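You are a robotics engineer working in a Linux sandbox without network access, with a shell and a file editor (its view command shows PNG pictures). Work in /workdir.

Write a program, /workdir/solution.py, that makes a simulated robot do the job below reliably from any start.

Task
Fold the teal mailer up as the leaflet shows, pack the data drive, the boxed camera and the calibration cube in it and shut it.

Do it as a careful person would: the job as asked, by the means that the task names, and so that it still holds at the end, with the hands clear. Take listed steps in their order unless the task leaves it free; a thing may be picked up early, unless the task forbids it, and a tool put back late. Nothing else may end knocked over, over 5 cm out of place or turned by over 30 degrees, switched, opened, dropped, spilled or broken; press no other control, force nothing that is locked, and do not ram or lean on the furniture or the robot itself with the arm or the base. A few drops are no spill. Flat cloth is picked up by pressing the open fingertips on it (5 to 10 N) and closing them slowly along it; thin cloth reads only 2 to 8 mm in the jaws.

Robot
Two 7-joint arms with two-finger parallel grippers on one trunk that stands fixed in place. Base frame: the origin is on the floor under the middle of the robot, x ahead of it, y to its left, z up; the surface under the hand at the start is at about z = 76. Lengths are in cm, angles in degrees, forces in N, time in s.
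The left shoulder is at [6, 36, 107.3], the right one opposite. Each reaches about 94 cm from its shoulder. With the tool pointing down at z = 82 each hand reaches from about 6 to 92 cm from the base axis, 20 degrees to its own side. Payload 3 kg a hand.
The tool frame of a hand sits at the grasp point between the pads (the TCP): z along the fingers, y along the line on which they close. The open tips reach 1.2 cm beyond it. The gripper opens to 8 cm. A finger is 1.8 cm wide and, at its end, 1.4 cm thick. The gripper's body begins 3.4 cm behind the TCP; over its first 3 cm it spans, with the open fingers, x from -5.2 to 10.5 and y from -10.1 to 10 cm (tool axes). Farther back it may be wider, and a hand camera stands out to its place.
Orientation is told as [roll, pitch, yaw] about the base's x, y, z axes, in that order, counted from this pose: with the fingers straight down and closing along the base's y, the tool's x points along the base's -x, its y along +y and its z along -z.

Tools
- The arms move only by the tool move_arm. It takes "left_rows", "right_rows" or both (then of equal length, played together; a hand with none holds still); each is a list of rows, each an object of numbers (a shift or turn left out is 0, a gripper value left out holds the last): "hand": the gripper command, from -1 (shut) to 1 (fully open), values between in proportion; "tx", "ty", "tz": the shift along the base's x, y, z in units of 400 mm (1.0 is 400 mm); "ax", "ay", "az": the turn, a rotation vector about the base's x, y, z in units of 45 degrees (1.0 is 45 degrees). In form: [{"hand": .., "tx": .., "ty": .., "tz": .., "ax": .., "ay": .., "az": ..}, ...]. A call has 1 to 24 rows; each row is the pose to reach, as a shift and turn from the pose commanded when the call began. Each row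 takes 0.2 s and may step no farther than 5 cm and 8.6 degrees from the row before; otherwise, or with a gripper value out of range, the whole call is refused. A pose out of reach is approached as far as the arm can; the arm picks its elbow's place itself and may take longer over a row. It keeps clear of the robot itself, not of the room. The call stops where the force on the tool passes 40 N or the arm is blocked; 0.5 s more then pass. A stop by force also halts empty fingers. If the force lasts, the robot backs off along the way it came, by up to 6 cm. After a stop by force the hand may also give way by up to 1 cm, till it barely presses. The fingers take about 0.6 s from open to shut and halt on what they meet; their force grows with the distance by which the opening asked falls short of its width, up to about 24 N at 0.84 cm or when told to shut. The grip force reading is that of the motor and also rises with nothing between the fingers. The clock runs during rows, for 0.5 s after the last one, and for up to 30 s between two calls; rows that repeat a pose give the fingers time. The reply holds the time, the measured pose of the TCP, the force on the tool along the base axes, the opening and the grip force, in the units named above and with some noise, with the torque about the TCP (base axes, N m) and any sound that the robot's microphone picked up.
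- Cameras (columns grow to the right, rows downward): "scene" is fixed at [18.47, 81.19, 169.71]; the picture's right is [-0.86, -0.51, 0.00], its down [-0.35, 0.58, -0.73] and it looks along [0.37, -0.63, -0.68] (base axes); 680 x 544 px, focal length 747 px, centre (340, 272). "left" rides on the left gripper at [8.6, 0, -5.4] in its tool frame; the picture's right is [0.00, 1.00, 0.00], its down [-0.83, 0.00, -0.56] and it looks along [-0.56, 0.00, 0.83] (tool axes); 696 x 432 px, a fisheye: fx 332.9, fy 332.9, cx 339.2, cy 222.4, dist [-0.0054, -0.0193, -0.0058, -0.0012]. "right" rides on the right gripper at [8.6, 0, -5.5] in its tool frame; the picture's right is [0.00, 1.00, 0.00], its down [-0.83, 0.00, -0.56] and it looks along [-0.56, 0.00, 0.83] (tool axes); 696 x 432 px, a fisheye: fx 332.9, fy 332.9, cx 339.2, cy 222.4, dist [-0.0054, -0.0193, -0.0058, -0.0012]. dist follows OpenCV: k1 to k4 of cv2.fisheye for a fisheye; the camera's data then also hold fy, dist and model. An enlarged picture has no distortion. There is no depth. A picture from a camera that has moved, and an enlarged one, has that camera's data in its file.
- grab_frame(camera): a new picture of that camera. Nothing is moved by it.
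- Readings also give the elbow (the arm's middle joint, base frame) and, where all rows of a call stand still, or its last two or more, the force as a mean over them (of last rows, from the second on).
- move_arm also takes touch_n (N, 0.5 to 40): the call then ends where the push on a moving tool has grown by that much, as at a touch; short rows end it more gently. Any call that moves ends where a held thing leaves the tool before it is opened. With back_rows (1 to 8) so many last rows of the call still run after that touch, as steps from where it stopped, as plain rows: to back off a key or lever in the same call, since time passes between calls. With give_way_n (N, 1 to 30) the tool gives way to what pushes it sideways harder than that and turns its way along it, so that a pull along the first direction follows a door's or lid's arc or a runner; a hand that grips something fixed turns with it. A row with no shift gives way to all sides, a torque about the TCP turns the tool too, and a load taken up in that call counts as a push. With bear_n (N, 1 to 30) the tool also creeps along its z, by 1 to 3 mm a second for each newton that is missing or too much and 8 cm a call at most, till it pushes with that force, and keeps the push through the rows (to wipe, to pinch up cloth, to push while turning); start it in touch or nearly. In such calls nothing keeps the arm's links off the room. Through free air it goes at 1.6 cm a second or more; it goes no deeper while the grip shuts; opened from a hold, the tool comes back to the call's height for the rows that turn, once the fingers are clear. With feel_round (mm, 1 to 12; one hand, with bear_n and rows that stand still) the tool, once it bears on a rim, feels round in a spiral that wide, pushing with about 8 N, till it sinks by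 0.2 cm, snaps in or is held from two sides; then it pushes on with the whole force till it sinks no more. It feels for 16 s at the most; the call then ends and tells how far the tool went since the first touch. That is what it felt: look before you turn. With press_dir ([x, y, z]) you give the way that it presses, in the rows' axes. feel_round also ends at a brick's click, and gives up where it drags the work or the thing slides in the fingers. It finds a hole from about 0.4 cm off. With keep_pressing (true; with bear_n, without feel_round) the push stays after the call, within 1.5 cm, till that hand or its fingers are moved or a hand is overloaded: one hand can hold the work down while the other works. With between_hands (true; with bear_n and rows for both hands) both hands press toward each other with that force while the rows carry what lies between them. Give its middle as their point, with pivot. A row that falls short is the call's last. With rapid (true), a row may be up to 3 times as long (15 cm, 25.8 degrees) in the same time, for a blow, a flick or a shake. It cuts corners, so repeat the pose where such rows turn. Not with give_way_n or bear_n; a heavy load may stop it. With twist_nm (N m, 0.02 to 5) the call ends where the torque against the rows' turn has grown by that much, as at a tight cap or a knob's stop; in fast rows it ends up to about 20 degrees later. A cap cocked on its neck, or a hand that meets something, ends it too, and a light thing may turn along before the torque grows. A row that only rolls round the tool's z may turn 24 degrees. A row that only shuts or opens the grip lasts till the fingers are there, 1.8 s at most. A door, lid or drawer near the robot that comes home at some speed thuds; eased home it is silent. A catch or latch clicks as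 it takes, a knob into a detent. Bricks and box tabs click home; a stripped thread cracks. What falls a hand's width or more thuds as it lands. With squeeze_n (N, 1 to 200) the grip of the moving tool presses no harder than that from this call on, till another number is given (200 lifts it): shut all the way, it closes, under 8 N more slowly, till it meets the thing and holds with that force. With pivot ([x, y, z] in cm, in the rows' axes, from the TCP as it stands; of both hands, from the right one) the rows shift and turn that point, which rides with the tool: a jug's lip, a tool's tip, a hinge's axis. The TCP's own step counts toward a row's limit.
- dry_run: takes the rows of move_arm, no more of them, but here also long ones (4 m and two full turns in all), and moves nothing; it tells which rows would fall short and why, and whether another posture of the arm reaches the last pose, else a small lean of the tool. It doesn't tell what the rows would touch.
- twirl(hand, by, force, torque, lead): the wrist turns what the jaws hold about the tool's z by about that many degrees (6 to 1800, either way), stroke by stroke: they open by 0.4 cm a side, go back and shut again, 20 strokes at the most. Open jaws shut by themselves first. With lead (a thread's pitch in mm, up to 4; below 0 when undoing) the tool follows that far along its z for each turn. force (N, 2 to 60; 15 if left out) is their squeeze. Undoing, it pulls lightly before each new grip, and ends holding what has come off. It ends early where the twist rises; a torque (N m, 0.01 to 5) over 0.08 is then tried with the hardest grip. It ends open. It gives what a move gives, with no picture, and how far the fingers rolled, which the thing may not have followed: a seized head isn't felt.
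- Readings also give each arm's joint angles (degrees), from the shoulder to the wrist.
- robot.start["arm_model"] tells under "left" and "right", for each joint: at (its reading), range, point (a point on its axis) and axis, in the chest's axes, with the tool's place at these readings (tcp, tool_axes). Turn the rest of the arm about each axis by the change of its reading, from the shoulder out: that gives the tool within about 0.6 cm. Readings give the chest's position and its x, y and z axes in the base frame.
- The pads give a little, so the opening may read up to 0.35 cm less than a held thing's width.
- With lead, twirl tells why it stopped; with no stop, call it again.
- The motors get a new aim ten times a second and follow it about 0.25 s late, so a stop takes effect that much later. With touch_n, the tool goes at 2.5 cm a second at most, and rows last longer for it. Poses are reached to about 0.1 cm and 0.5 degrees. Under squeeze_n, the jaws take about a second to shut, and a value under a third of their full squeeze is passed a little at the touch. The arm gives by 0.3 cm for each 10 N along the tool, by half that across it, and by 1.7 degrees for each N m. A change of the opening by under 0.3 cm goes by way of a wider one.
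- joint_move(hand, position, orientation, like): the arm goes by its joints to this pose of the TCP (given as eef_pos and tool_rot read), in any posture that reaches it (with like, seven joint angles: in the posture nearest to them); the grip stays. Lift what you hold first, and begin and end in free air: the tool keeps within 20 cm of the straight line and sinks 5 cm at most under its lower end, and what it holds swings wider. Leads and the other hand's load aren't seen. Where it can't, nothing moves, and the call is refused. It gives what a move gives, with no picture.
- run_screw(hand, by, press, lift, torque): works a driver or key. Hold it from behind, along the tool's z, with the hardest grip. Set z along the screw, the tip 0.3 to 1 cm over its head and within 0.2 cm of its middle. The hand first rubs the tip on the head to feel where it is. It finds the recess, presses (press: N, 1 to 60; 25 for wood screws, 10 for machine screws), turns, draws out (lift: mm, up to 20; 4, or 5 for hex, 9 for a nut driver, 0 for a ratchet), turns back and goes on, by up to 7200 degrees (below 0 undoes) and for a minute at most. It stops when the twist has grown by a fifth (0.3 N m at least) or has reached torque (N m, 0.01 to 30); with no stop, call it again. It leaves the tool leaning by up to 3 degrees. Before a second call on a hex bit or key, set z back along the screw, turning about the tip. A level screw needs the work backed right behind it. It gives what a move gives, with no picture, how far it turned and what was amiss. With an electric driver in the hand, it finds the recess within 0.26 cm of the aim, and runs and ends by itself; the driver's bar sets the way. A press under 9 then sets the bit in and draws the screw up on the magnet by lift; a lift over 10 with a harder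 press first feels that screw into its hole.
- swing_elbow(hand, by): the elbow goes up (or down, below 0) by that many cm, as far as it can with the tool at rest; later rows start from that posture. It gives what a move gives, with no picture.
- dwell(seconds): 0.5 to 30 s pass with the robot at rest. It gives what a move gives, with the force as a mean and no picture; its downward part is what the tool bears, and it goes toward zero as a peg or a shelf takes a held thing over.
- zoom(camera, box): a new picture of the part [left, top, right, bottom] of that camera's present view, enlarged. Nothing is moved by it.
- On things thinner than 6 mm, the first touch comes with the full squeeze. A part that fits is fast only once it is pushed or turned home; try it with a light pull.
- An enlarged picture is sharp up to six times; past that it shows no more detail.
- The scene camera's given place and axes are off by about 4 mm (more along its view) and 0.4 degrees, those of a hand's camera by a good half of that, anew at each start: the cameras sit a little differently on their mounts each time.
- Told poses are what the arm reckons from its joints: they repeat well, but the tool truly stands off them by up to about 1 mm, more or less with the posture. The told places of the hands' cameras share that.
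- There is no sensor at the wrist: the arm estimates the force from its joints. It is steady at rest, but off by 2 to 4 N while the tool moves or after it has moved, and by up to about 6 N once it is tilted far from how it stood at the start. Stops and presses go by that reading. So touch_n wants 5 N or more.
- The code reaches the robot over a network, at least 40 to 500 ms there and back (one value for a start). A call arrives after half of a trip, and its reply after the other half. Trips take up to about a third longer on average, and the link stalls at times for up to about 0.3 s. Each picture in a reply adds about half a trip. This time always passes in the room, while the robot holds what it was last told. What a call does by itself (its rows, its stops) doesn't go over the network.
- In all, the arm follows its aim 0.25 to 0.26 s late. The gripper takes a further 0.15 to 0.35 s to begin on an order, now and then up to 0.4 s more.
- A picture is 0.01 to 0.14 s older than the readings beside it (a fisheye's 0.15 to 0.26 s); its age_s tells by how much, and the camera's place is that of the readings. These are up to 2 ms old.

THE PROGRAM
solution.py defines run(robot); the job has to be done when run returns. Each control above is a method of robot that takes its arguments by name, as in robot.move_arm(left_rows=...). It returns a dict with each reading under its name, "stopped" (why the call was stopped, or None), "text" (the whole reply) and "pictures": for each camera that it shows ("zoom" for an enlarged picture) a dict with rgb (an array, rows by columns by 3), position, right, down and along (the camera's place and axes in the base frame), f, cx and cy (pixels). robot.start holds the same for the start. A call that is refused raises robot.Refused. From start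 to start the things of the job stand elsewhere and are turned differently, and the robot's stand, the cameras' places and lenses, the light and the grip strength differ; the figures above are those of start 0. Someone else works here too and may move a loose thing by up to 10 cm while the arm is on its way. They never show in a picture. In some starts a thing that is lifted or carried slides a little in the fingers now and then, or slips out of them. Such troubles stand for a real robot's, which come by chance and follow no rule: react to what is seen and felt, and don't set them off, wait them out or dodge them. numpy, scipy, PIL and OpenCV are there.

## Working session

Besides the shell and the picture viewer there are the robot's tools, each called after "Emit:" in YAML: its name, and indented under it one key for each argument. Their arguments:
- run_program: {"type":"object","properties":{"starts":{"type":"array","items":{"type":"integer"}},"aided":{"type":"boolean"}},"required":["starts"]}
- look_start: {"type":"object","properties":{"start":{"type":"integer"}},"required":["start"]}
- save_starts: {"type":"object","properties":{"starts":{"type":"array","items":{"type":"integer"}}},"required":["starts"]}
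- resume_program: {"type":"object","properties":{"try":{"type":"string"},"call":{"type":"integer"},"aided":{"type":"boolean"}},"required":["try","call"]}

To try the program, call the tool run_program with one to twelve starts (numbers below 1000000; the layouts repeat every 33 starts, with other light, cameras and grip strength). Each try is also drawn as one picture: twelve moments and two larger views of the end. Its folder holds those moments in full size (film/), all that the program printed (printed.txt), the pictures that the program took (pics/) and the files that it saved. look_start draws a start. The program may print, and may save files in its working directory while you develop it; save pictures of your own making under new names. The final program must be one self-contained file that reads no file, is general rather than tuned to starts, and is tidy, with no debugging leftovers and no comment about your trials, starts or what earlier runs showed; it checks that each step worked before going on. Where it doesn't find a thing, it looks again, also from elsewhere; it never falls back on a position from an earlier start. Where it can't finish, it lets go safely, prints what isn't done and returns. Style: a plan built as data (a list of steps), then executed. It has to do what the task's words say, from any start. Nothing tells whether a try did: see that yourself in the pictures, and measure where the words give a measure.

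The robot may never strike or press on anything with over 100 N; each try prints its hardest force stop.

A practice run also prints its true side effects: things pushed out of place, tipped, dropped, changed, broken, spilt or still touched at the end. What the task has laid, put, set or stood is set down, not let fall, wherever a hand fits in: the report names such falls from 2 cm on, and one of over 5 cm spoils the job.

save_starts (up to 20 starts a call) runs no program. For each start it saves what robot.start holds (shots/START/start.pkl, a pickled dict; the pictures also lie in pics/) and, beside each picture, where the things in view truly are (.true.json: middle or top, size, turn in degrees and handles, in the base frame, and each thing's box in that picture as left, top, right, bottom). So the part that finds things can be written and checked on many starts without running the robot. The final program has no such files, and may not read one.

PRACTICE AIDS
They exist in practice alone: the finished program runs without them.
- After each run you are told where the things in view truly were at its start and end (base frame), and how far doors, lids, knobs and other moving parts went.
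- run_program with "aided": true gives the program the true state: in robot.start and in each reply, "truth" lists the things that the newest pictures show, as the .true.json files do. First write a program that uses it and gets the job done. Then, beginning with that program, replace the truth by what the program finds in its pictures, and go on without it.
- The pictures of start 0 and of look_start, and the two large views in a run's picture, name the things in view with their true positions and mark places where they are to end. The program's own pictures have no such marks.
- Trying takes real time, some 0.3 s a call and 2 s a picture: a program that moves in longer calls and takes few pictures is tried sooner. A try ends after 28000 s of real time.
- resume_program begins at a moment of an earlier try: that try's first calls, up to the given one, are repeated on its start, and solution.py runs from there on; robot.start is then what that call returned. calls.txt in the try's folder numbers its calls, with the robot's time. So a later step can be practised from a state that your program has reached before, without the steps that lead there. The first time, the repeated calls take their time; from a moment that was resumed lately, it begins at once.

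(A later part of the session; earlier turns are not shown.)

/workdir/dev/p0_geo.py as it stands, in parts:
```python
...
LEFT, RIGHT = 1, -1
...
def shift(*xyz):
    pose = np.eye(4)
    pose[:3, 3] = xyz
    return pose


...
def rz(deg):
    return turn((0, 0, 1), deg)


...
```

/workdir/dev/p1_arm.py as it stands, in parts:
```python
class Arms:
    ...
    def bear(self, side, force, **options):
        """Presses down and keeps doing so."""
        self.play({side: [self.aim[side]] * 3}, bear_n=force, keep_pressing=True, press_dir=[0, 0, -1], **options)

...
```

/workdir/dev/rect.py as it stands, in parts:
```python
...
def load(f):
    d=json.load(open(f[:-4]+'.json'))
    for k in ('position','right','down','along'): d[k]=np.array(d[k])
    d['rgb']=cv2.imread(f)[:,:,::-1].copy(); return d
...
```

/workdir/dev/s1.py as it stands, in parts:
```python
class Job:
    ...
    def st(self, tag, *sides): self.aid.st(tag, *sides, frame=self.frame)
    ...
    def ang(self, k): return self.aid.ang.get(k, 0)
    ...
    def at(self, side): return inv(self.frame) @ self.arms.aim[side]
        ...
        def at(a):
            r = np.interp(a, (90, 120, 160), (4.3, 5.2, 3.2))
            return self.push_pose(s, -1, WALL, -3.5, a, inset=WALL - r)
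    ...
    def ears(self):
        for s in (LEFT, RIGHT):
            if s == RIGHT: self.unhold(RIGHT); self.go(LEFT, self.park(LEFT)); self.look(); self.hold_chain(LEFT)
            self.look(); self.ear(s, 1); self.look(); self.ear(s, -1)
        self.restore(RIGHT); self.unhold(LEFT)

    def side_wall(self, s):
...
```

```bash
cd /workdir/dev; ls -la; cat b.sh; cat p0_geo.py p1_arm.py
```

```text
total 128
drwxr-xr-x 2 agent agent  4096 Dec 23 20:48 .
drwxr-xr-x 8 agent agent  4096 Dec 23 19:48 ..
-rw-r--r-- 1 agent agent  3213 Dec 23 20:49 aid.py
-rwxr-xr-x 1 agent agent   119 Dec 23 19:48 b.sh
-rw-r--r-- 1 agent agent   866 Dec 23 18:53 e1.py
-rw-r--r-- 1 agent agent  1356 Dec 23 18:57 e2.py
-rw-r--r-- 1 agent agent  1062 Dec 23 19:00 e3.py
-rw-r--r-- 1 agent agent  1693 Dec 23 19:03 e4.py
-rw-r--r-- 1 agent agent  1428 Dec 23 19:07 e4b.py
-rw-r--r-- 1 agent agent  1090 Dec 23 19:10 e5.py
-rw-r--r-- 1 agent agent  1696 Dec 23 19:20 e6.py
-rw-r--r-- 1 agent agent   684 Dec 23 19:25 e7.py
-rw-r--r-- 1 agent agent  1258 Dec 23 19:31 e8.py
-rw-r--r-- 1 agent agent   199 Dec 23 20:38 k1.py
-rw-r--r-- 1 agent agent  2706 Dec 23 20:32 kin.py
-rw-r--r-- 1 agent agent   935 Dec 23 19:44 lay.py
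-rw-r--r-- 1 agent agent  4390 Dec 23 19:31 lib0.py
-rw-r--r-- 1 agent agent   396 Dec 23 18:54 mont.py
-rw-r--r-- 1 agent agent  5143 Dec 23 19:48 p0_geo.py
-rw-r--r-- 1 agent agent  4010 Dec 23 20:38 p1_arm.py
-rw-r--r-- 1 agent agent  1122 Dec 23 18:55 rect.py
-rw-r--r-- 1 agent agent 11645 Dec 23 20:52 s1.py
-rw-r--r-- 1 agent agent  5802 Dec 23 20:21 s1_old.py
-rw-r--r-- 1 agent agent   202 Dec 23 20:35 t1.py
-rw-r--r-- 1 agent agent   309 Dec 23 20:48 t2.py
-rw-r--r-- 1 agent agent  3712 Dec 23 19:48 view.py
-rw-r--r-- 1 agent agent  1005 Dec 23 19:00 xl.py
#!/bin/bash
cd /workdir/dev; cat p0_geo.py p1_arm.py aid.py "$@" > ../solution.py; python -m py_compile ../solution.py
import math

import cv2
import numpy as np
from scipy import ndimage, optimize
from scipy.spatial.transform import Rotation

LEFT, RIGHT = 1, -1
NAME = {LEFT: "left", RIGHT: "right"}


class Trouble(Exception):
    """A step has not done what it should."""


# ---------------------------------------------------------------- geometry

def vec(*x):
    return np.array(x, float)


def sin(deg):
    return math.sin(math.radians(deg))


def cos(deg):
    return math.cos(math.radians(deg))


def shift(*xyz):
    pose = np.eye(4)
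    pose[:3, 3] = xyz
    return pose


def turn(axis, deg, about=(0, 0, 0)):
    pose = np.eye(4)
    pose[:3, :3] = Rotation.from_rotvec(np.multiply(axis, deg), degrees=True).as_matrix()
    pose[:3, 3] = about - pose[:3, :3] @ about
    return pose


def rx(deg):
    return turn((1, 0, 0), deg)


def ry(deg):
    return turn((0, 1, 0), deg)


def rz(deg):
    return turn((0, 0, 1), deg)


def apply(pose, points):
    return np.asarray(points, float) @ pose[:3, :3].T + pose[:3, 3]


def inv(pose):
    return np.linalg.inv(pose)


def rotvec(a, b):
    """The turn that takes pose a to pose b, in degrees about the base's axes."""
    return Rotation.from_matrix(b[:3, :3] @ a[:3, :3].T).as_rotvec(degrees=True)


def heading(pose):
    return math.degrees(math.atan2(pose[1, 0], pose[0, 0]))


def wrap(deg, period=360):
    return (deg + period / 2) % period - period / 2


def sweep(first, last, step):
    """Values from first (left out) to last, no farther apart than step."""
    return np.linspace(first, last, max(1, math.ceil(abs(last - first) / step)) + 1)[1:]


# ---------------------------------------------------------------- the mailer
# Mailer axes: origin on the table under the middle of the base, u towards the
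# lid, v to the left, w up.  Outlines are those of the flat blank, in cm.

CARD = 0.3
HINGE_U, HINGE_V = 5.65, 9.33        # creases round the base
WALL = 5.78                          # height of a wall above its crease
EAR_V, WING_V = 8.99, 8.16           # creases of the ears and the wings
LID_U, TUCK_U = 11.46, 22.4          # creases of the lid and the tuck
TOP_V, INNER_V, END_V = 15.13, 15.8, 21.4


def mirrored(half):
    return half + [(u, -v) for u, v in reversed(half)]


def make_panels():
    """name -> (parent, a point on the crease, the crease's axis, outline)"""
    notch = [(-11.43 + 1.05 * cos(a), 1.05 * sin(a)) for a in (15, 50, 90)]
    panels = {
        "base": (None, (0, 0), (0, 0, 0), mirrored([(-HINGE_U, HINGE_V), (HINGE_U, HINGE_V)])),
        "front": ("base", (-HINGE_U, 0), (0, 1, 0), mirrored(notch + [(-11.43, EAR_V), (-HINGE_U, EAR_V)])),
        "back": ("base", (HINGE_U, 0), (0, -1, 0), mirrored([(HINGE_U, EAR_V), (LID_U, EAR_V)])),
        "lid": ("back", (LID_U, 0), (0, -1, 0), mirrored([(LID_U, WING_V), (TUCK_U, WING_V)])),
        "tuck": ("lid", (TUCK_U, 0), (0, -1, 0),
                 mirrored([(TUCK_U, 7.7), (25.5, 7.7), (26.5, 7.43), (27.23, 6.7), (27.5, 5.7)])),
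    }
    ear = [(11.2, EAR_V), (11.05, 11.7), (9.6, 14.2), (6.3, 14.2), (5.95, 13.8), (5.95, EAR_V)]
    wing = [(21.6, WING_V), (20.0, 13.07), (16.4, 13.07), (14.2, 11.8), (12.7, 10.2), (11.8, 8.6), (11.8, WING_V)]
    for s in (LEFT, RIGHT):
        for name, parent, v, outline in (
                ("front ear", "front", EAR_V, [(-u, v) for u, v in ear]),
                ("back ear", "back", EAR_V, ear),
                ("wing", "lid", WING_V, wing),
                ("outer", "base", HINGE_V, [(-5.77, HINGE_V), (-5.77, TOP_V), (5.77, TOP_V), (5.77, HINGE_V)]),
                ("top", ("outer", s), TOP_V, [(-5.4, TOP_V), (-5.4, INNER_V), (5.4, INNER_V), (5.4, TOP_V)]),
                ("inner", ("top", s), INNER_V, [(-5.4, INNER_V), (-5.07, END_V), (5.07, END_V), (5.4, INNER_V)])):
            panels[name, s] = (parent, (0, s * v), (s, 0, 0), [(a, s * b) for a, b in outline])
    return panels


PANELS = make_panels()


def unfold(angles):
    """For each panel, the pose that carries it from the flat blank to its place at these crease angles."""
    poses = {}
    for name, (parent, point, axis, _) in PANELS.items():
        own = turn(axis, angles.get(name, 0.0), vec(*point, CARD / 2))
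        poses[name] = own if parent is None else poses[parent] @ own
    return poses


# ---------------------------------------------------------------- the hands

DOWN = np.diag([-1.0, 1.0, -1.0, 1.0])
TIP = 1.2            # from the grasp point to the fingertips
FINGER = 1.4         # a finger's thickness
HALF_PAD = 0.88      # half of a finger's width
OPEN = 8.0


def along_u(side, lean=0.0, tilt=0.0):
    """Jaws closing along u, camera outward; lean is outward, tilt is towards the lid."""
    return ry(tilt) @ rx(-side * lean) @ rz(-90 * side) @ DOWN


def along_v(side, lean=0.0, tilt=0.0, yaw=0.0):
    """Jaws closing along v, camera towards the robot unless turned by yaw."""
    return ry(tilt) @ rx(-side * lean) @ rz(yaw) @ DOWN


def put(attitude, point, own=(0, 0, TIP)):
    """The tool pose with this attitude that brings the tool's own point to the given point."""
    return shift(*point) @ attitude @ shift(*-vec(*own))


class Arms:
    """Both arms: turns poses into rows and keeps track of what was last commanded."""

    def __init__(self, robot):
        self.robot = robot
        self.reading = robot.start
        self.aim = {side: self.pose(side) for side in NAME}
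        self.gap = {side: min(OPEN, self.width(side)) for side in NAME}

    def pose(self, side):
        roll, pitch, yaw = self.reading[NAME[side] + "_tool_rot"]
        return shift(*self.reading[NAME[side] + "_eef_pos"]) @ rz(yaw) @ ry(pitch) @ rx(roll) @ DOWN

    def force(self, side):
        return vec(*self.reading[NAME[side] + "_contact_force"])

    def width(self, side):
        return self.reading[NAME[side] + "_grip_width"]

    def note(self, reply):
        self.reading = reply
        return reply

    def track(self, side, stops, step, swing):
        """Rows (pose, opening) through the stops; a stop is a pose or a pair of pose and opening."""
        pose, gap, rows = self.aim[side], self.gap[side], []
        for stop in stops:
            goal, goal_gap = stop if isinstance(stop, tuple) else (stop, gap)
            move, spin = goal[:3, 3] - pose[:3, 3], rotvec(pose, goal)
            count = max(1, math.ceil(max(np.linalg.norm(move) / step, np.linalg.norm(spin) / swing) - 1e-6))
            for k in np.arange(1, count + 1) / count:
                rows.append((shift(*(k * move)) @ turn(spin, k, pose[:3, 3]) @ pose, goal_gap))
            pose, gap = goal, goal_gap
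        return rows

    def play(self, paths, step=4.0, swing=8.0, **options):
        """Moves the hands through their stops; tells whether they got to the end unstopped."""
        tracks = {side: self.track(side, stops, step, swing) for side, stops in paths.items()}
        length = max(map(len, tracks.values()))
        for rows in tracks.values():
            rows += rows[-1:] * (length - len(rows))
        for first in range(0, length, 24):
            call = {}
            for side, rows in tracks.items():
                start, call[NAME[side] + "_rows"] = self.aim[side], []
                for pose, gap in rows[first:first + 24]:
                    values = (*(pose[:3, 3] - start[:3, 3]) / 40, *rotvec(start, pose) / 45, gap / 4 - 1)
                    call[NAME[side] + "_rows"].append(
                        dict(zip(("tx", "ty", "tz", "ax", "ay", "az", "hand"), map(float, values))))
                    self.aim[side], self.gap[side] = pose, gap
            reply = self.note(self.robot.move_arm(**call, **options))
            short = any(np.linalg.norm((self.pose(side) - self.aim[side])[:3, 3])
                        > 0.8 + 0.04 * np.linalg.norm(self.force(side)) for side in paths)
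            if reply["stopped"] or short or "bear_n" in options:
                for side in paths:
                    self.aim[side] = self.pose(side)
                if reply["stopped"] or "bear_n" not in options:
                    return False
        return True

    def move(self, side, *stops, **options):
        self.move_both({side: stops}, **options)

    def move_both(self, paths, **options):
        if not self.play(paths, **options):
            reasons = [line for line in self.reading["text"].splitlines() if "reach" in line]
            raise Trouble(self.reading["stopped"] or " ".join(reasons) or "an arm did not get where it was sent")

    def touch(self, side, goal, force=6.0, step=0.3):
        """Goes towards the goal till the hand meets something; tells whether it did."""
        self.play({side: [goal]}, step=step, touch_n=force)
        return bool(self.reading["stopped"])

    def bear(self, side, force, **options):
        """Presses down and keeps doing so."""
        self.play({side: [self.aim[side]] * 3}, bear_n=force, keep_pressing=True, press_dir=[0, 0, -1], **options)

    def jaws(self, side, gap, **options):
        self.move(side, (self.aim[side], gap), **options)
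        return self.width(side)

    def wait(self, seconds):
        self.note(self.robot.dwell(seconds=seconds))
```

```bash
cd /workdir/dev; cat aid.py s1.py t1.py t2.py
```

```text
import pickle
np.set_printoptions(precision=2, suppress=True, linewidth=170)
TN = {'front': 'front wall', 'back': 'back wall', 'lid': 'lid', 'tuck': 'tuck'}
for _s in (1, -1):
    for _k, _n in (('front ear', 'front ear'), ('back ear', 'back ear'), ('wing', 'lid wing'), ('outer', 'outer wall'), ('top', 'wall top'), ('inner', 'inner wall')):
        TN[_k, _s] = NAME[_s] + ' ' + _n
SHORT = {k: (k[0].upper() if isinstance(k, str) else 'LR'[k[1] < 0] + ''.join(w[0] for w in k[0].split())) for k in TN}
SHORT['lid'] = 'Lid'
PIV = {'front ear': -8.62, 'back ear': 8.62, 'wing': 16.78}
class Aid:
    """dev only: truth bookkeeping"""
    def __init__(s, arms):
        s.arms = arms; s.T = {}; s.ang = {}; s.snaps = []; s.frame = np.eye(4); s.seen = []; s.n = 0
        old = arms.note
        def note(r):
            s.take(r); s.n += 1
            if r.get('stopped') and 'as was asked' not in r['stopped']: print('STOP', r['stopped'][:160])
            return old(r)
        arms.note = note; s.take(arms.robot.start)
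    def take(s, r):
        if 'truth' not in r: return
        s.seen = {t['name']: t for t in r['truth']}; s.T.update(s.seen)
        for k, n in TN.items():
            for t in r['truth']:
                if t['name'] == 'teal mailer ' + n or (k == 'tuck' and 'tuck' in t['name']): s.ang[k] = t.get('now', 0); s.seen[k] = t
    def fit(s):
        if 'teal mailer' not in s.seen: return s.frame
        m = s.T['teal mailer']; P = unfold(s.ang); a = []; b = []
        for k, (par, pt, ax, _) in PANELS.items():
            if k in s.seen and (par == 'base' or abs(s.ang.get(par, 0)) < 0.3 and abs(P[par][2, 2] - 1) < 1e-4):
                a.append((PIV.get(k[0], pt[0]), pt[1])); b.append(s.seen[k]['pivot'][:2])
        yaw = m['yaw'] + 90; c = vec(*m['centre'][:2])
        if 'front' in s.seen or 'back' in s.seen or len(a) >= 2:
            if len(a) >= 2:
                a = np.array(a); b = np.array(b); da = a - a.mean(0); db = b - b.mean(0)
                yaw = math.degrees(math.atan2((da[:, 0] * db[:, 1] - da[:, 1] * db[:, 0]).sum(), (da * db).sum()))
            c = np.mean(b, 0) - rz(yaw)[:2, :2] @ np.mean(a, 0)
        s.frame = shift(*c, 76.0) @ rz(yaw)
        return s.frame
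    def st(s, tag, *sides, frame=None):
        F = s.fit(); G = F if frame is None else frame; out = f'#{s.n} ' + tag
        for h in sides:
            out += f" {'LR'[h<0]}{apply(inv(G), s.arms.pose(h)[:3,3])} F{(G[:3,:3].T@s.arms.force(h)).round(0)} g{s.arms.width(h):.1f}"
        out += ' | ' + ' '.join(f"{SHORT[k]}{'=' if k in s.seen else '?'}{s.ang[k]:.0f}" for k in TN if abs(s.ang.get(k, 0)) > 2.4)
        if frame is not None and 'teal mailer' in s.seen:
            d = inv(frame) @ F; out += f" | d{d[0,3]:.2f},{d[1,3]:.2f},{heading(d):.1f}"
        t = s.seen.get('teal mailer', {}).get('tilt')
        if t: out += f' tilt{t}'
        snd = [l for l in s.arms.reading['text'].split('\n') if 'sound' in l.lower() or 'click' in l.lower()]
        print(out, *snd)
        s.snaps.append((tag, F, dict(s.ang), {h: (s.arms.pose(h), s.arms.width(h)) for h in NAME}, {k: v for k, v in s.T.items() if 'foot_top_z' in v}))
        pickle.dump(s.snaps, open('snaps.pkl', 'wb'))


class Job:
    def __init__(self, robot):
        self.arms = Arms(robot); self.aid = Aid(self.arms); self.frame = self.aid.fit()
    def st(self, tag, *sides): self.aid.st(tag, *sides, frame=self.frame)
    def look(self): self.frame = self.aid.fit() if "teal mailer" in self.aid.seen else self.frame
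    def ang(self, k): return self.aid.ang.get(k, 0)
    def world(self, stops):
        return [(self.frame @ s[0], s[1]) if isinstance(s, tuple) else self.frame @ s for s in stops]
    def go(self, side, *stops, **kw): self.arms.move(side, *self.world(stops), **kw)
    def go2(self, paths, **kw): self.arms.move_both({s: self.world(p) for s, p in paths.items()}, **kw)
    def at(self, side): return inv(self.frame) @ self.arms.aim[side]
    def touch(self, side, *d, **kw): return self.arms.touch(side, self.frame @ shift(*d) @ self.at(side), **kw)
    def press(self, side, attitude, u, v, force=20):
        low = HALF_PAD * abs(attitude[2, 0])
        self.go(side, put(attitude, (u, v, CARD + low + 0.8)))
        if not self.touch(side, 0, 0, -1.4, force=8): raise Trouble('no card under the hand')
        self.arms.bear(side, force)
    def lift(self, side, dz=4.0):
        self.arms.aim[side] = self.arms.pose(side)
        self.arms.play({side: [shift(0, 0, min(dz, 2)) @ self.arms.aim[side]]}, step=1)
        self.arms.aim[side] = self.arms.pose(side)
        if dz > 2: self.arms.move(side, shift(0, 0, dz - 2) @ self.arms.aim[side])

    def lowest(self, side, pose=None):
        pose = inv(self.frame) @ self.arms.pose(side) if pose is None else pose
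        reach = self.arms.gap[side] / 2 + FINGER
        return min(apply(pose, (x, y, TIP))[2] for x in (-HALF_PAD, HALF_PAD) for y in (-reach, reach))

    def lift_flap(self, side, att, edge, inward, radius, force, last, inset=3.0, gap=0.0):
        """Lifts a flap that lies flat by friction on its cut edge."""
        s = side
        corners = [att[:3, :3] @ vec(x, y, TIP) for x in (-HALF_PAD, HALF_PAD) for y in (-gap / 2 - FINGER, gap / 2 + FINGER)]
        lead = max(c @ inward for c in corners); low = min(c[2] for c in corners)
        spot = lambda d, w: shift(*(edge + (d - lead) * inward + vec(0, 0, w - low))) @ att
        self.go(s, (spot(inset, 6), gap), spot(inset, 0.8))
        if not self.touch(s, 0, 0, -1.0, force=6, step=0.15): raise Trouble('no card')
        floor = self.lowest(s) - CARD
        w = floor + 0.09
        self.go(s, spot(inset, 1.2), spot(-0.7, 1.2), spot(-0.7, w + 0.3), step=2)
        d, base, log = -0.5, None, ''
        while True:
            self.go(s, *[spot(d, w)] * 3)
            push = -inward @ self.frame[:3, :3].T @ self.arms.force(s)
            base = push if base is None else base
            clear = self.lowest(s) - floor
            log += f' [{d:.1f} {push:.1f} {clear:.2f}]'
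            if push - base > force - 3: break
            w += 0.4 * (0.08 - clear)
            d += 0.2
            if d > 1.5: raise Trouble('missed the edge')
        d += (force - push + base) / 14
        print('edge', log)
        arc = lambda a, r=radius: spot(d + radius - (r - 0.3 * sin(a)) * cos(a), w + (r - 0.3 * sin(a)) * sin(a))
        step = 60 / radius
        self.go(s, arc(0), arc(0), *[arc(a) for a in sweep(0, 20, step)]); self.st('a20', s, -s)
        self.go(s, *[arc(a) for a in sweep(20, last, step)]); self.st('last', s, -s)
        return arc

    def reach(self, side, pose):
        pose = self.frame @ pose; z = pose[:3, 2]
        d = pose[:3, 3] - 20.7 * z - vec(6, 36 * side, 107.3); r = d - (d @ z) * z
        return 71.8 - np.linalg.norm(d - 8.8 * r / np.linalg.norm(r))

    def park(self, side):
        return put(along_u(side, 10), (-2, side * 27, 22))

    def tip_base(self):
        s = LEFT if self.reach(RIGHT, put(along_u(RIGHT, 25), (14.2, -4, 0.6))) > 1.5 else RIGHT
        self.near = s
        v, R = s * 2.8, 11.43 + HINGE_U
        lean = 15 if s == LEFT else 22
        att = along_u(s, lean); hold = along_u(-s, 25)
        self.go2({s: [(put(att, (-12, s * 16, 16)), 0.0)], -s: [(put(hold, (12, -s * 10, 14)), OPEN)]})
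        self.press(-s, hold, 14.2, -s * (3 if s == LEFT else 5), 18); self.st('hold', -s)
        arc = self.lift_flap(s, att, vec(-11.43, v, 0), vec(1, 0, 0), R, 7, 60)
        self.go(s, arc(59, R + 1.5), step=1); self.st('rel', s)
        hinge = vec(HINGE_U, 0, CARD / 2); top = 66
        def hook(b, gap=OPEN):
            return put(along_u(s, lean, -24), apply(turn((0, 1, 0), b, hinge), (-11.43, v, 0)), (0, -s * gap / 2, TIP - 2.2))
        self.go(s, (shift(-3, 0, 4) @ hook(45), OPEN), shift(-2.5, 0, 4) @ hook(12), shift(-1, 0, 0) @ hook(12), hook(12), step=2); self.st('hook', s)
        self.go(s, *[hook(b) for b in sweep(12, top, 4)]); self.st('top', s, -s)
        self.go(s, *[(hook(top, g), g) for g in sweep(OPEN, 1.0, 0.5)], (hook(top, 0.3), 0.0))
        self.arms.jaws(s, 0); self.st('pinch', s)
        def carry(b, f):
            """Base at b, front wall folded by f."""
            return turn((0, 1, 0), b, hinge) @ turn((0, 1, 0), f, vec(-HINGE_U, 0, CARD / 2)) @ turn((0, 1, 0), -top, hinge) @ hook(top, 0.3)
        self.arms.wait(8)
        self.go(s, *[carry(b, (top - b) * 1.4) for b in sweep(top, top - 20, 3)]); self.st('mid', s)
        self.lift(-s, 2); self.go(-s, put(hold, (14, -s * 18, 12)), self.park(-s)); self.st('off', s)
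        self.go(s, *[carry(b, 90 - b * 62 / (top - 20)) for b in sweep(top - 20, 0, 3)]); self.st('b0', s)

    def drag(self, goal):
        s = self.near
        grip = shift(0, 0, 0.3) @ self.at(s); self.frame = goal
        self.go(s, grip, step=1.0, swing=2.5); self.st('drag', s)
        self.go(s, shift(0, 0, -0.3) @ grip)
        self.arms.jaws(s, 8); self.lift(s, 8); self.go2({s: [self.park(s)], -s: [self.park(-s)]}); self.st('free')

    def hold_chain(self, side):
        att = along_u(side, 8)
        self.go(side, (put(att, (0, side * 19, 14)), OPEN)); self.press(side, att, 0, side * 18.2, 20); self.st('hold', side)

    def push_pose(self, s, end, radius, v, a, tilt=0.0, inset=1.9):
        """Open jaws along u whose trailing finger bears from outside on the front (end -1) or back wall at angle a."""
        r, drop = (radius, 1.9) if a < 90 else (radius - inset, 0.0)
        point = (end * (HINGE_U + r * cos(a) + 0.15 * sin(a)), v, 0.15 + r * sin(a) - 0.15 * cos(a) - drop)
        return put(along_u(s, 8, tilt), point, (0, end * s * OPEN / 2, TIP))

    def front_wall(self):
        s = LEFT
        def at(a):
            r = np.interp(a, (90, 120, 160), (4.3, 5.2, 3.2))
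            return self.push_pose(s, -1, WALL, -3.5, a, inset=WALL - r)
        self.go(s, (shift(0, 0, 7) @ at(30), OPEN), at(30), step=3)
        self.go(s, *[at(a) for a in sweep(30, 126, 6)]); self.st('f126', s, -s)
        self.go(s, *[at(a) for a in sweep(126, 159, 4)]); self.st('f159', s, -s)
        self.arms.wait(8)
        self.go(s, *[at(a) for a in sweep(159, 70, 8)]); self.lift(s, 5); self.st('rel', s)

    def back_wall(self):
        s, R = LEFT, 21.85
        at = lambda a, inset=1.9: self.push_pose(s, 1, R, -1, a, np.interp(a, (112, 142, 160), (0, 38, 20)), inset)
        self.go(s, put(along_u(s, 8), (5, 3, 20)), shift(0, 0, 8) @ at(20), at(20), step=3)
        out = [at(a) for a in sweep(20, 142, 4)]
        slide = [at(142, x) for x in sweep(1.9, R - 4.4, 1.2)]
        press = [at(a, R - 4.4) for a in sweep(142, 156, 2)]
        self.go(s, *out); self.st('b142', s)
        self.go(s, *slide); self.st('slid', s, -s)
        self.go(s, *press); self.st('press', s, -s)
        self.arms.wait(8)
        self.go(s, *(out[12:] + slide + press)[::-1]); self.lift(s, 5); self.st('rel', s)
        self.go(s, put(along_u(s), (8, 14, 28)), self.park(s))

    def ear(self, s, end, last=162):
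        """end: -1 front, 1 back"""
        wall = 'back' if end > 0 else 'front'
        hinge = apply(unfold({wall: min(90, self.ang(wall) + 3)})[wall], (end * (HINGE_U + (3.3 if end > 0 else 1)), s * EAR_V, CARD / 2))
        hinge[2] = 0
        def at(a):
            out, normal = vec(-end * sin(a), s * cos(a), 0), vec(end * cos(a), s * sin(a), 0)
            if end > 0:
                past = np.interp(a, (90, 125), (0, 1))
                att = rz(s * min(a, 90)) @ along_u(s, np.interp(a, (0, 90, 150), (18, 20, 28)))
                return put(att, hinge + (3.0 + 1.3 * past) * out + 0.15 * normal + vec(0, 0, 3.0), (-HALF_PAD, s * OPEN / 2, TIP)), OPEN
            corner = np.interp(a, (80, 100), (-HALF_PAD, HALF_PAD))
            return put(along_v(s, 18), hinge + np.interp(a, (0, 80, 100, 130), (3.6, 4.6, 3.4, 4.3)) * out + 0.15 * normal + vec(0, 0, 1.6), (corner, -s * FINGER, TIP)), 0.0
        p, g = at(-14)
        self.go(s, (shift(0, s * 3, 7) @ p, g), shift(0, s * 3, 0) @ p, p, step=3)
        for a, b in ((-14, 60), (60, 110), (110, last)):
            self.go(s, *[at(x) for x in sweep(a, b, 6)]); self.st(f'e{b}', s)
        self.arms.wait(5)
        self.go(s, *[at(x) for x in sweep(last, 110, 10)])
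        self.go(s, shift(-1 if end > 0 else 0, 0, 7) @ self.at(s))
        self.go(s, put(along_v(s), (-4, s * 16, 14))); self.st('rel')

    def restore(self, s):
        at = lambda a: self.push_pose(s, 1, 21.85, s * 1.0, a)
        self.go(s, self.park(s), put(along_u(s, 8), (8, s * 14, 30)), shift(0, 0, 7) @ at(58), at(58))
        self.go(s, *[at(a) for a in sweep(58, 100, 4)]); self.st('r100', s)
        self.go(s, *[at(a) for a in sweep(100, 78, 4)]); self.lift(s, 5)
        self.go(s, put(along_u(s), (8, s * 14, 28)), self.park(s)); self.st('restored')

    def unhold(self, s):
        self.lift(s, 10); self.go(s, self.park(s))

    def ears(self):
        for s in (LEFT, RIGHT):
            if s == RIGHT: self.unhold(RIGHT); self.go(LEFT, self.park(LEFT)); self.look(); self.hold_chain(LEFT)
            self.look(); self.ear(s, 1); self.look(); self.ear(s, -1)
        self.restore(RIGHT); self.unhold(LEFT)

    def side_wall(self, s):
        self.look()
        grip = put(along_u(-s, 15, -1.5), (-HINGE_U - 0.1, -s * 7.0, 3.3))
        self.go(-s, (shift(0, 0, 7) @ grip, 4.0), grip); self.arms.jaws(-s, 0); self.st('grip', -s)
        u = -1.0; att = along_v(s, 0, -5)
        self.go(s, (put(along_v(s), (u, s * 24, 14)), 0.0))
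        arc = self.lift_flap(s, att, vec(u, s * END_V, 0), vec(0, -s, 0), END_V - HINGE_V, 6, 88)
        self.go(s, arc(86, 14), step=1); self.st('rel', s)
        gap = 5.2
        def outer(a, r=12.07):
            return put(att, (u, s * (HINGE_V + r * cos(a) + 0.15), 0.15 + r * sin(a) - 1.9), (0, -s * (gap / 2 + FINGER), TIP))
        self.go(s, (shift(0, s * 1, 5) @ outer(28), gap), outer(28), step=2)
        self.go(s, *[outer(a) for a in sweep(28, 90, 5)]); self.st('up', s)
        def over(a):
            r = np.interp(a, (0, 70, 90), (4.3, 5.2, 6.0))
            return put(att, (u, s * (HINGE_V - r * sin(a) + 0.15 * cos(a)), 5.95 + r * cos(a) + 0.15 * sin(a)), (0, -s * (gap / 2 + FINGER), TIP))
        self.go(s, *[over(a) for a in sweep(0, 90, 6)]); self.st('over', s)
        def down(a):
            r = 3.95; v = 8.66 - r * cos(a) - 0.15 * sin(a); g = 9.48 + 0.3 * cos(a) - v
            return put(att, (u, s * v, 5.95 - r * sin(a) + 0.15 * cos(a)), (0, -s * g / 2, TIP)), g
        for a, b in ((0, 40), (40, 70), (70, 90)):
            self.go(s, *[down(x) for x in sweep(a, b, 5)]); self.st(f'd{b}', s)
        self.arms.jaws(s, 0); self.st('shut', s)
        self.arms.jaws(s, 3); self.lift(s, 8); self.st('rel', s)
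        self.arms.jaws(-s, 4); self.lift(-s, 8)
        self.go2({s: [self.park(s)], -s: [self.park(-s)]}); self.st('done')
def run(robot):
    j = Job(robot)
    try:
        j.tip_base(); j.drag(shift(53, 7, 76)); j.walls()
    except (Trouble, robot.Refused) as e: print('TROUBLE', str(e)[-250:]); j.st('end', LEFT, RIGHT)
def run(robot):
    j = Job(robot)
    try:
        j.frame = shift(55, 7.2, 76)
        j.hold_chain(RIGHT); j.look(); j.front_wall(); j.look(); j.back_wall(); j.ears(); j.side_wall(LEFT); j.side_wall(RIGHT)
    except (Trouble, robot.Refused) as e: print('TROUBLE', str(e)[-250:]); j.st('end', LEFT, RIGHT)
```

```bash
cd /workdir; ls; ls runs | tail -5; ls runs/039_start0 runs/039_start0/film; cat runs/039_start0/printed.txt; cat runs/039_start0/calls.txt | cut -c1-110 | tail -50; cat dev/view.py dev/kin.py
```

```text
__pycache__
dev
pics
runs
shots
solution.py
start0
035_start0
036_start0
037_start0
038_start0
039_start0
runs/039_start0:
calls.txt
film
film.png
printed.txt
snaps.pkl
solution.py

runs/039_start0/film:
00_70s.png
01_77s.png
02_82s.png
03_88s.png
04_97s.png
05_103s.png
06_112s.png
07_120s.png
08_129s.png
09_138s.png
10_147s.png
11_147s.png
#4 hold R[ -0.01 -18.34   1.58] F[-6. -3. 20.] g8.0 | F=49 B=28 | d-0.42,0.11,0.0
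#6 f126 L[ 0.88 -3.32  5.31] F[-4.  0. -3.] g8.0 R[  0.67 -18.33   1.6 ] F[-1.  2. 20.] g8.0 | F=118 B=28 | d0.97,0.01,-2.1 tilt2
#7 f159 L[ 1.45 -3.39  3.48] F[-1. -1. 14.] g8.0 R[  0.68 -18.32   1.6 ] F[-0.  1. 21.] g8.0 | F=139 B=28 Lfe=-4 Rfe=-4 | d0.97,0.03,-2.2
#11 rel L[-3.77 -3.33  9.79] F[ 0. -0. -1.] g8.0 | F=83 B=27 | d0.97,0.03,-2.2
#14 b142 L[-12.39  -0.75  15.96] F[ 4. -1.  1.] g8.0 | F=83 B=135 Lid=10 | d-0.02,-0.01,0.2
#15 slid L[-0.02 -0.74  6.57] F[ 3. -0.  4.] g8.0 R[  0.4  -18.34   1.59] F[-1.  1. 23.] g8.0 | F=83 B=140 Lid=4 Rbe=-7 | d-0.02,-0.01,0.2
#16 press L[-1.   -0.77  5.49] F[ 7.  1. 13.] g8.0 R[  0.4  -18.34   1.6 ] F[-1.  2. 22.] g8.0 | F=83 B=145 Lid=15 Rbe=-17 | d-0.11,-0.01,0.5
#21 rel L[ 8.84 -0.79 25.06] F[ 2. -0. -4.] g8.0 | F=82 B=88 Rbe=-13 | d-0.52,-0.02,1.6
STOP stopped in row 10 (right hand): the force on the tool passed its limit at 40 N (the readings are from after the stop); the commanded pose is now the measured on
TROUBLE stopped in row 10 (right hand): the force on the tool passed its limit at 40 N (the readings are from after the stop); the commanded pose is now the measured one
#23 end L[ 3.51 15.    3.98] F[ 3. -1. -1.] g8.0 R[  0.43 -18.71   1.63] F[-1.  1.  4.] g8.0 | F?82 B?88 Lbe=-12 Rbe=-13 | d-0.77,-1.40,1.3
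6 12.8 s move_arm
7 14.4 s move_arm
8 15.8 s move_arm
9 17.1 s move_arm
10 18.6 s move_arm
11 19.9 s move_arm
12 21.3 s move_arm
13 22.7 s move_arm
14 25.0 s move_arm
15 28.2 s move_arm
16 29.4 s move_arm
17 32.6 s move_arm
18 36.2 s move_arm
19 40.0 s move_arm
20 40.9 s move_arm
21 49.8 s dwell
22 51.9 s move_arm
23 53.1 s move_arm
24 56.2 s move_arm
25 60.2 s move_arm
26 62.6 s move_arm
27 63.6 s move_arm
28 65.8 s move_arm
29 67.0 s move_arm
30 68.2 s move_arm
31 70.4 s move_arm
32 72.0 s move_arm
33 73.0 s move_arm
34 74.7 s move_arm
35 76.7 s move_arm
36 78.1 s move_arm
37 81.9 s move_arm
38 85.9 s move_arm
39 88.5 s move_arm
40 97.3 s dwell
41 100.4 s move_arm
42 101.7 s move_arm
43 102.6 s move_arm
44 106.6 s move_arm
45 112.3 s move_arm
46 114.5 s move_arm
47 117.8 s move_arm
48 120.0 s move_arm
49 128.8 s dwell
50 134.4 s move_arm
51 138.2 s move_arm
52 139.4 s move_arm
53 140.3 s move_arm
54 143.7 s move_arm
55 146.8 s move_arm
import sys,pickle
from p0_geo import *
def box(x,y,z): return np.array([(a,b,c) for a in x for b in y for c in z],float)
def hand_parts(w):
    P=[]
    for s in (1,-1):
        g=w/2
        P.append(box((-.88,.88),(s*g,s*(g+1.4)),(-.9,1.2)))
        P.append(np.vstack([box((-.9,.9),(s*(g+.2),s*(g+1.4)),(-.9,)),box((-1.,1.),(s*(g+1.3),s*(g+2.6)),(-2.3,))]))
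        P.append(box((-1.05,1.05),(s*(g+1.3),s*(g+2.6)),(-2.3,-3.4)))
    P.append(np.vstack([box((-1.8,1.8),(-10.1,10.1),(-3.4,)),box((-2.6,2.6),(-10.2,10.2),(-8,-11))]))
    P.append(box((-5.2,-2),(-1.7,1.7),(-4.3,-7.9)))
    P.append(box((8,11),(-1.5,1.5),(-4.7,-8)))
    P.append(np.vstack([box((8.5,9.5),(-.6,.6),(-7,)),box((3,4),(-.6,.6),(-12,))]))
    P.append(box((-3,3),(-8.8,0),(-11,-15)))
    P.append(np.array([(4.4*cos(a),4.4*sin(a),z) for a in range(0,360,30) for z in (-11,-27)]))
    return P
from scipy.spatial import ConvexHull
def render(faces,eye,at,size=(440,380),span=44):
    f=at-eye; f/=np.linalg.norm(f); r=np.cross(f,(0,0,1)) if abs(f[2])<.999 else vec(0,-1,0); r/=np.linalg.norm(r); d=np.cross(f,r); k=size[0]/span
    img=np.full((size[1],size[0],3),235,np.uint8); Z=np.full(img.shape[:2],1e9); ID=np.zeros(img.shape[:2],np.int32); Y,X=np.mgrid[:size[1],:size[0]]
    for i,(P,col,n,gid) in enumerate(faces):
        Q=np.c_[(P-at)@r*k+size[0]/2,(P-at)@d*k+size[1]/2,(P-at)@f]
        nn=vec(n@r/k,n@d/k,n@f)
        if abs(nn[2])<1e-3: continue
        m=np.zeros(img.shape[:2],np.uint8); cv2.fillPoly(m,[(Q[:,:2]*16).astype(np.int32)],1,shift=4); m=m>0
        z=np.clip(Q[0,2]-(nn[0]*(X[m]-Q[0,0])+nn[1]*(Y[m]-Q[0,1]))/nn[2],Q[:,2].min(),Q[:,2].max()); ok=z<Z[m]; idx=(Y[m][ok],X[m][ok])
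        Z[idx]=z[ok]; img[idx]=np.array(col)*(0.55+0.45*abs(n@vec(.35,.5,.79))); ID[idx]=gid
    e=(ID!=np.roll(ID,1,0))|(ID!=np.roll(ID,1,1)); img[e]=20
    return img
def solid(P,col,gid):
    h=ConvexHull(P); return [(P[s],col,e[:3],gid) for s,e in zip(h.simplices,h.equations)]
def scene(F,ang,hands,things):
    faces=[(np.array([(-40,-40,0),(-40,40,0),(40,40,0),(40,-40,0.)]),(230,200,150),vec(0,0,1),0)]; g=1
    for k,T in unfold(ang).items():
        o=np.array(PANELS[k][3]); g+=1
        for z in (0,CARD): faces.append((apply(T,np.c_[o,np.full(len(o),z+0.001)]),(40,170,170) if z else (30,120,130),T[:3,2],g))
        for a,b in zip(o,np.roll(o,1,0)):
            n=vec(a[1]-b[1],b[0]-a[0],0); faces.append((apply(T,[(*a,0),(*b,0),(*b,CARD),(*a,CARD)]),(20,60,60),T[:3,:3]@n/np.linalg.norm(n),g))
    for h,(T,w) in hands.items():
        for P in hand_parts(w): g+=1; faces+=solid(apply(inv(F)@T,P),(240,170,170) if h>0 else (170,170,250),g)
    for k,t in things.items():
        if k in('data drive','boxed camera','calibration cube','post tray'):
            s=np.array(t['size'])/2; c=list(t['centre'])
            if k=='post tray': s[2]=.2; c[2]=76.2
            g+=1; faces+=solid(apply(inv(F)@shift(*c)@rz(t['yaw']),box((-s[0],s[0]),(-s[1],s[1]),(-s[2],s[2]))),{'d':(250,130,30),'b':(40,60,140),'c':(90,90,90),'p':(170,170,170)}[k[0]],g)
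    return faces
if __name__=='__main__':
    S=pickle.load(open(sys.argv[1]+'/snaps.pkl','rb')); views=sys.argv[2]; tags=sys.argv[3:]
    E={'l':vec(0,1,0.02),'r':vec(0,-1,.02),'f':vec(-1,0,.02),'t':vec(0,0,1),'p':vec(-1,.55,.6),'q':vec(-1,-.55,.6)}
    ims=[]
    for tag,F,ang,hands,things in S:
        if tags and tag not in tags: continue
        fc=scene(F,ang,hands,things)
        for v in views:
            at=vec(2,0,10); im=render(fc,at+100*E[v],at); cv2.putText(im,tag,(4,16),0,.55,(200,0,0),2); ims.append(im)
    while len(ims)%3: ims.append(ims[0]*0)
    cv2.imwrite('/tmp/m.png',np.vstack([np.hstack(ims[i:i+3]) for i in range(0,len(ims),3)])[:,:,::-1])
import pickle, json
from p0_geo import *
M = pickle.load(open('../shots/0/start.pkl','rb'))['arm_model']
def fk(side, q):
    m = M[NAME[side]]; T = shift(0,0,107.3); Ts = []
    for i in range(7):
        T = T @ turn(m['axis'][i], q[i]-m['at'][i], vec(*m['point'][i])); Ts.append(T)
    E = np.eye(4); E[:3,:3] = np.array(m['tool_axes']).T; E[:3,3] = m['tcp']
    P = [apply(Ts[i], m['point'][i]) for i in range(7)]
    return T @ E, P, [Ts[i][:3,:3] @ m['axis'][i] for i in range(7)]
def ik(side, pose, q0=None, swing=0.0):
    m = M[NAME[side]]; lo, hi = np.array(m['range']).T
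    def res(q):
        T, P, _ = fk(side, q); n = np.cross(P[4]-P[0], (0,0,1)); n /= np.linalg.norm(n)
        return np.r_[(T-pose)[:3,3], rotvec(T, pose)*0.3, 0.03*((P[3]-P[0]) @ n + side*swing)]
    best = None
    for q7 in ([None] if q0 is not None else [-120,0,100]):
        q = np.array(q0 if q7 is None else [side*20,20,0,110,0,50,q7], float)
        r = optimize.least_squares(res, np.clip(q, lo+1, hi-1), bounds=(lo,hi), xtol=1e-4, ftol=1e-4, max_nfev=40)
        if best is None or r.cost < best.cost: best = r
        if r.cost < 1e-3: break
    return best.x, np.linalg.norm(best.fun[:6])
def balls(side, q):
    T, P, A = fk(side, q); z = T[:3,2]; out = []
    fore = A[4] * np.sign(A[4] @ (P[4]-P[3])); e = P[4] - 38.4*fore
    for k in np.linspace(0,1,9): out.append((e + k*(P[4]-e), 6.0))
    for k in np.linspace(0.45,1,5):
        out.append((e + k*(P[4]-e) + 7*A[5]*SGN[side], 5.0))
    out.append((P[3], 7))
    top = T[:3,3] - 20.7*z
    for k in np.linspace(0,1,3): out.append((P[4] + k*(top-P[4]), 5.5))
    for d in (12,16,24,26): out.append((T[:3,3]-d*z, 4.8))
    return np.array([o[0] for o in out]), np.array([o[1] for o in out])
SGN = {1:-1, -1:-1}
def clear(ql, qr):
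    a, ra = balls(1, ql); b, rb = balls(-1, qr)
    return (np.linalg.norm(a[:,None]-b[None], axis=2) - ra[:,None] - rb[None]).min()
def reach(side, pose):
    top = pose[:3,3] - 20.7*pose[:3,2]; d = top - vec(6,36*side,107.3); z = pose[:3,2]
    r = d - (d@z)*z; w = top - 8.8*r/np.linalg.norm(r)
    return 71.8 - np.linalg.norm(w - vec(6,36*side,107.3))
YAW=[-15.41,-30.71,4.87,-23.28,1.01,-30.18,4.56,-24.89,-5.11,4.74,-7.3,3.88,4.12,9.5,-38.35,1.33,-7.63,18.09,0.29,-30.47]
def truth(n):
    T={}
    for cam in ('scene','left','right'):
        for t in json.load(open(f'../shots/{n}/pics/000_{cam}.true.json'))['things']: T[t['name']]=t
    return T
def frame(n): return shift(*truth(n)['teal mailer']['centre'][:2],76) @ rz(YAW[n])
def pair(F, poses):
    q = {s: ik(s, F @ p) for s, p in poses.items()}
    return clear(q[1][0], q[-1][0]), min(reach(s, F@p) for s,p in poses.items()), max(v[1] for v in q.values())
```

View /workdir/start0/pics/000_scene.png

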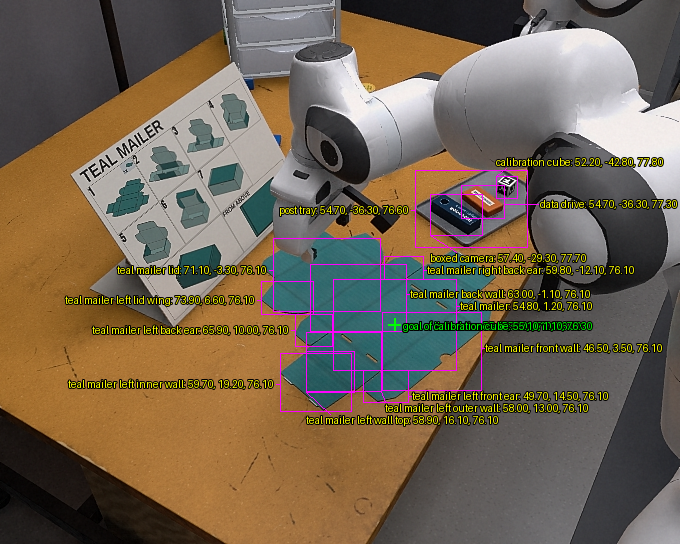

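```bash
cd /workdir/dev; python - <<'E'
import re
s=open('s1.py').read()
s=s.replace("""        p, g = at(-14)
""","""        first = min(0, self.ang((wall + ' ear', s))) - 16
        p, g = at(first)
""").replace("for a, b in ((-14, 60), (60, 110), (110, last)):","for a, b in ((first, 60), (60, 110), (110, last)):")
open('s1.py','w').write(s)
E
cat > t2.py <<'E'
def run(robot):
    j = Job(robot)
    try:
        j.frame = shift(55.45, 7.2, 76) @ rz(-0.5); j.aid.ang.update({'front': 82, 'back': 88, ('back ear', 1): -12, ('back ear', -1): -13})
        j.arms.bear(RIGHT, 20); j.st('s', RIGHT)
        j.ears(); j.side_wall(LEFT); j.side_wall(RIGHT)
    except (Trouble, robot.Refused) as e: print('TROUBLE', str(e)[-250:]); j.st('end', LEFT, RIGHT)
E
./b.sh s1.py t2.py; python - <<'E'
import pickle,numpy as np
for t,F,a,h,_ in pickle.load(open('../runs/039_start0/snaps.pkl','rb')): print(t,F[:2,3].round(2),np.degrees(np.arctan2(F[1,0],F[0,0])).round(1))
E
```

```text
hold [54.58  7.31] 0.0
f126 [55.55  7.32] -2.1
f159 [55.55  7.34] -2.2
rel [55.55  7.34] -2.2
b142 [55.53  7.34] -1.9
slid [55.53  7.34] -1.9
press [55.45  7.34] -1.6
rel [55.04  7.34] -0.6
end [54.27  5.96] 0.6
```

```bash
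cd /workdir/dev; sed -i 's/shift(55.45, 7.2, 76) @ rz(-0.5)/shift(55.04, 7.34, 76) @ rz(-0.6)/' t2.py; ./b.sh s1.py t2.py
```

```text
(no output)
```

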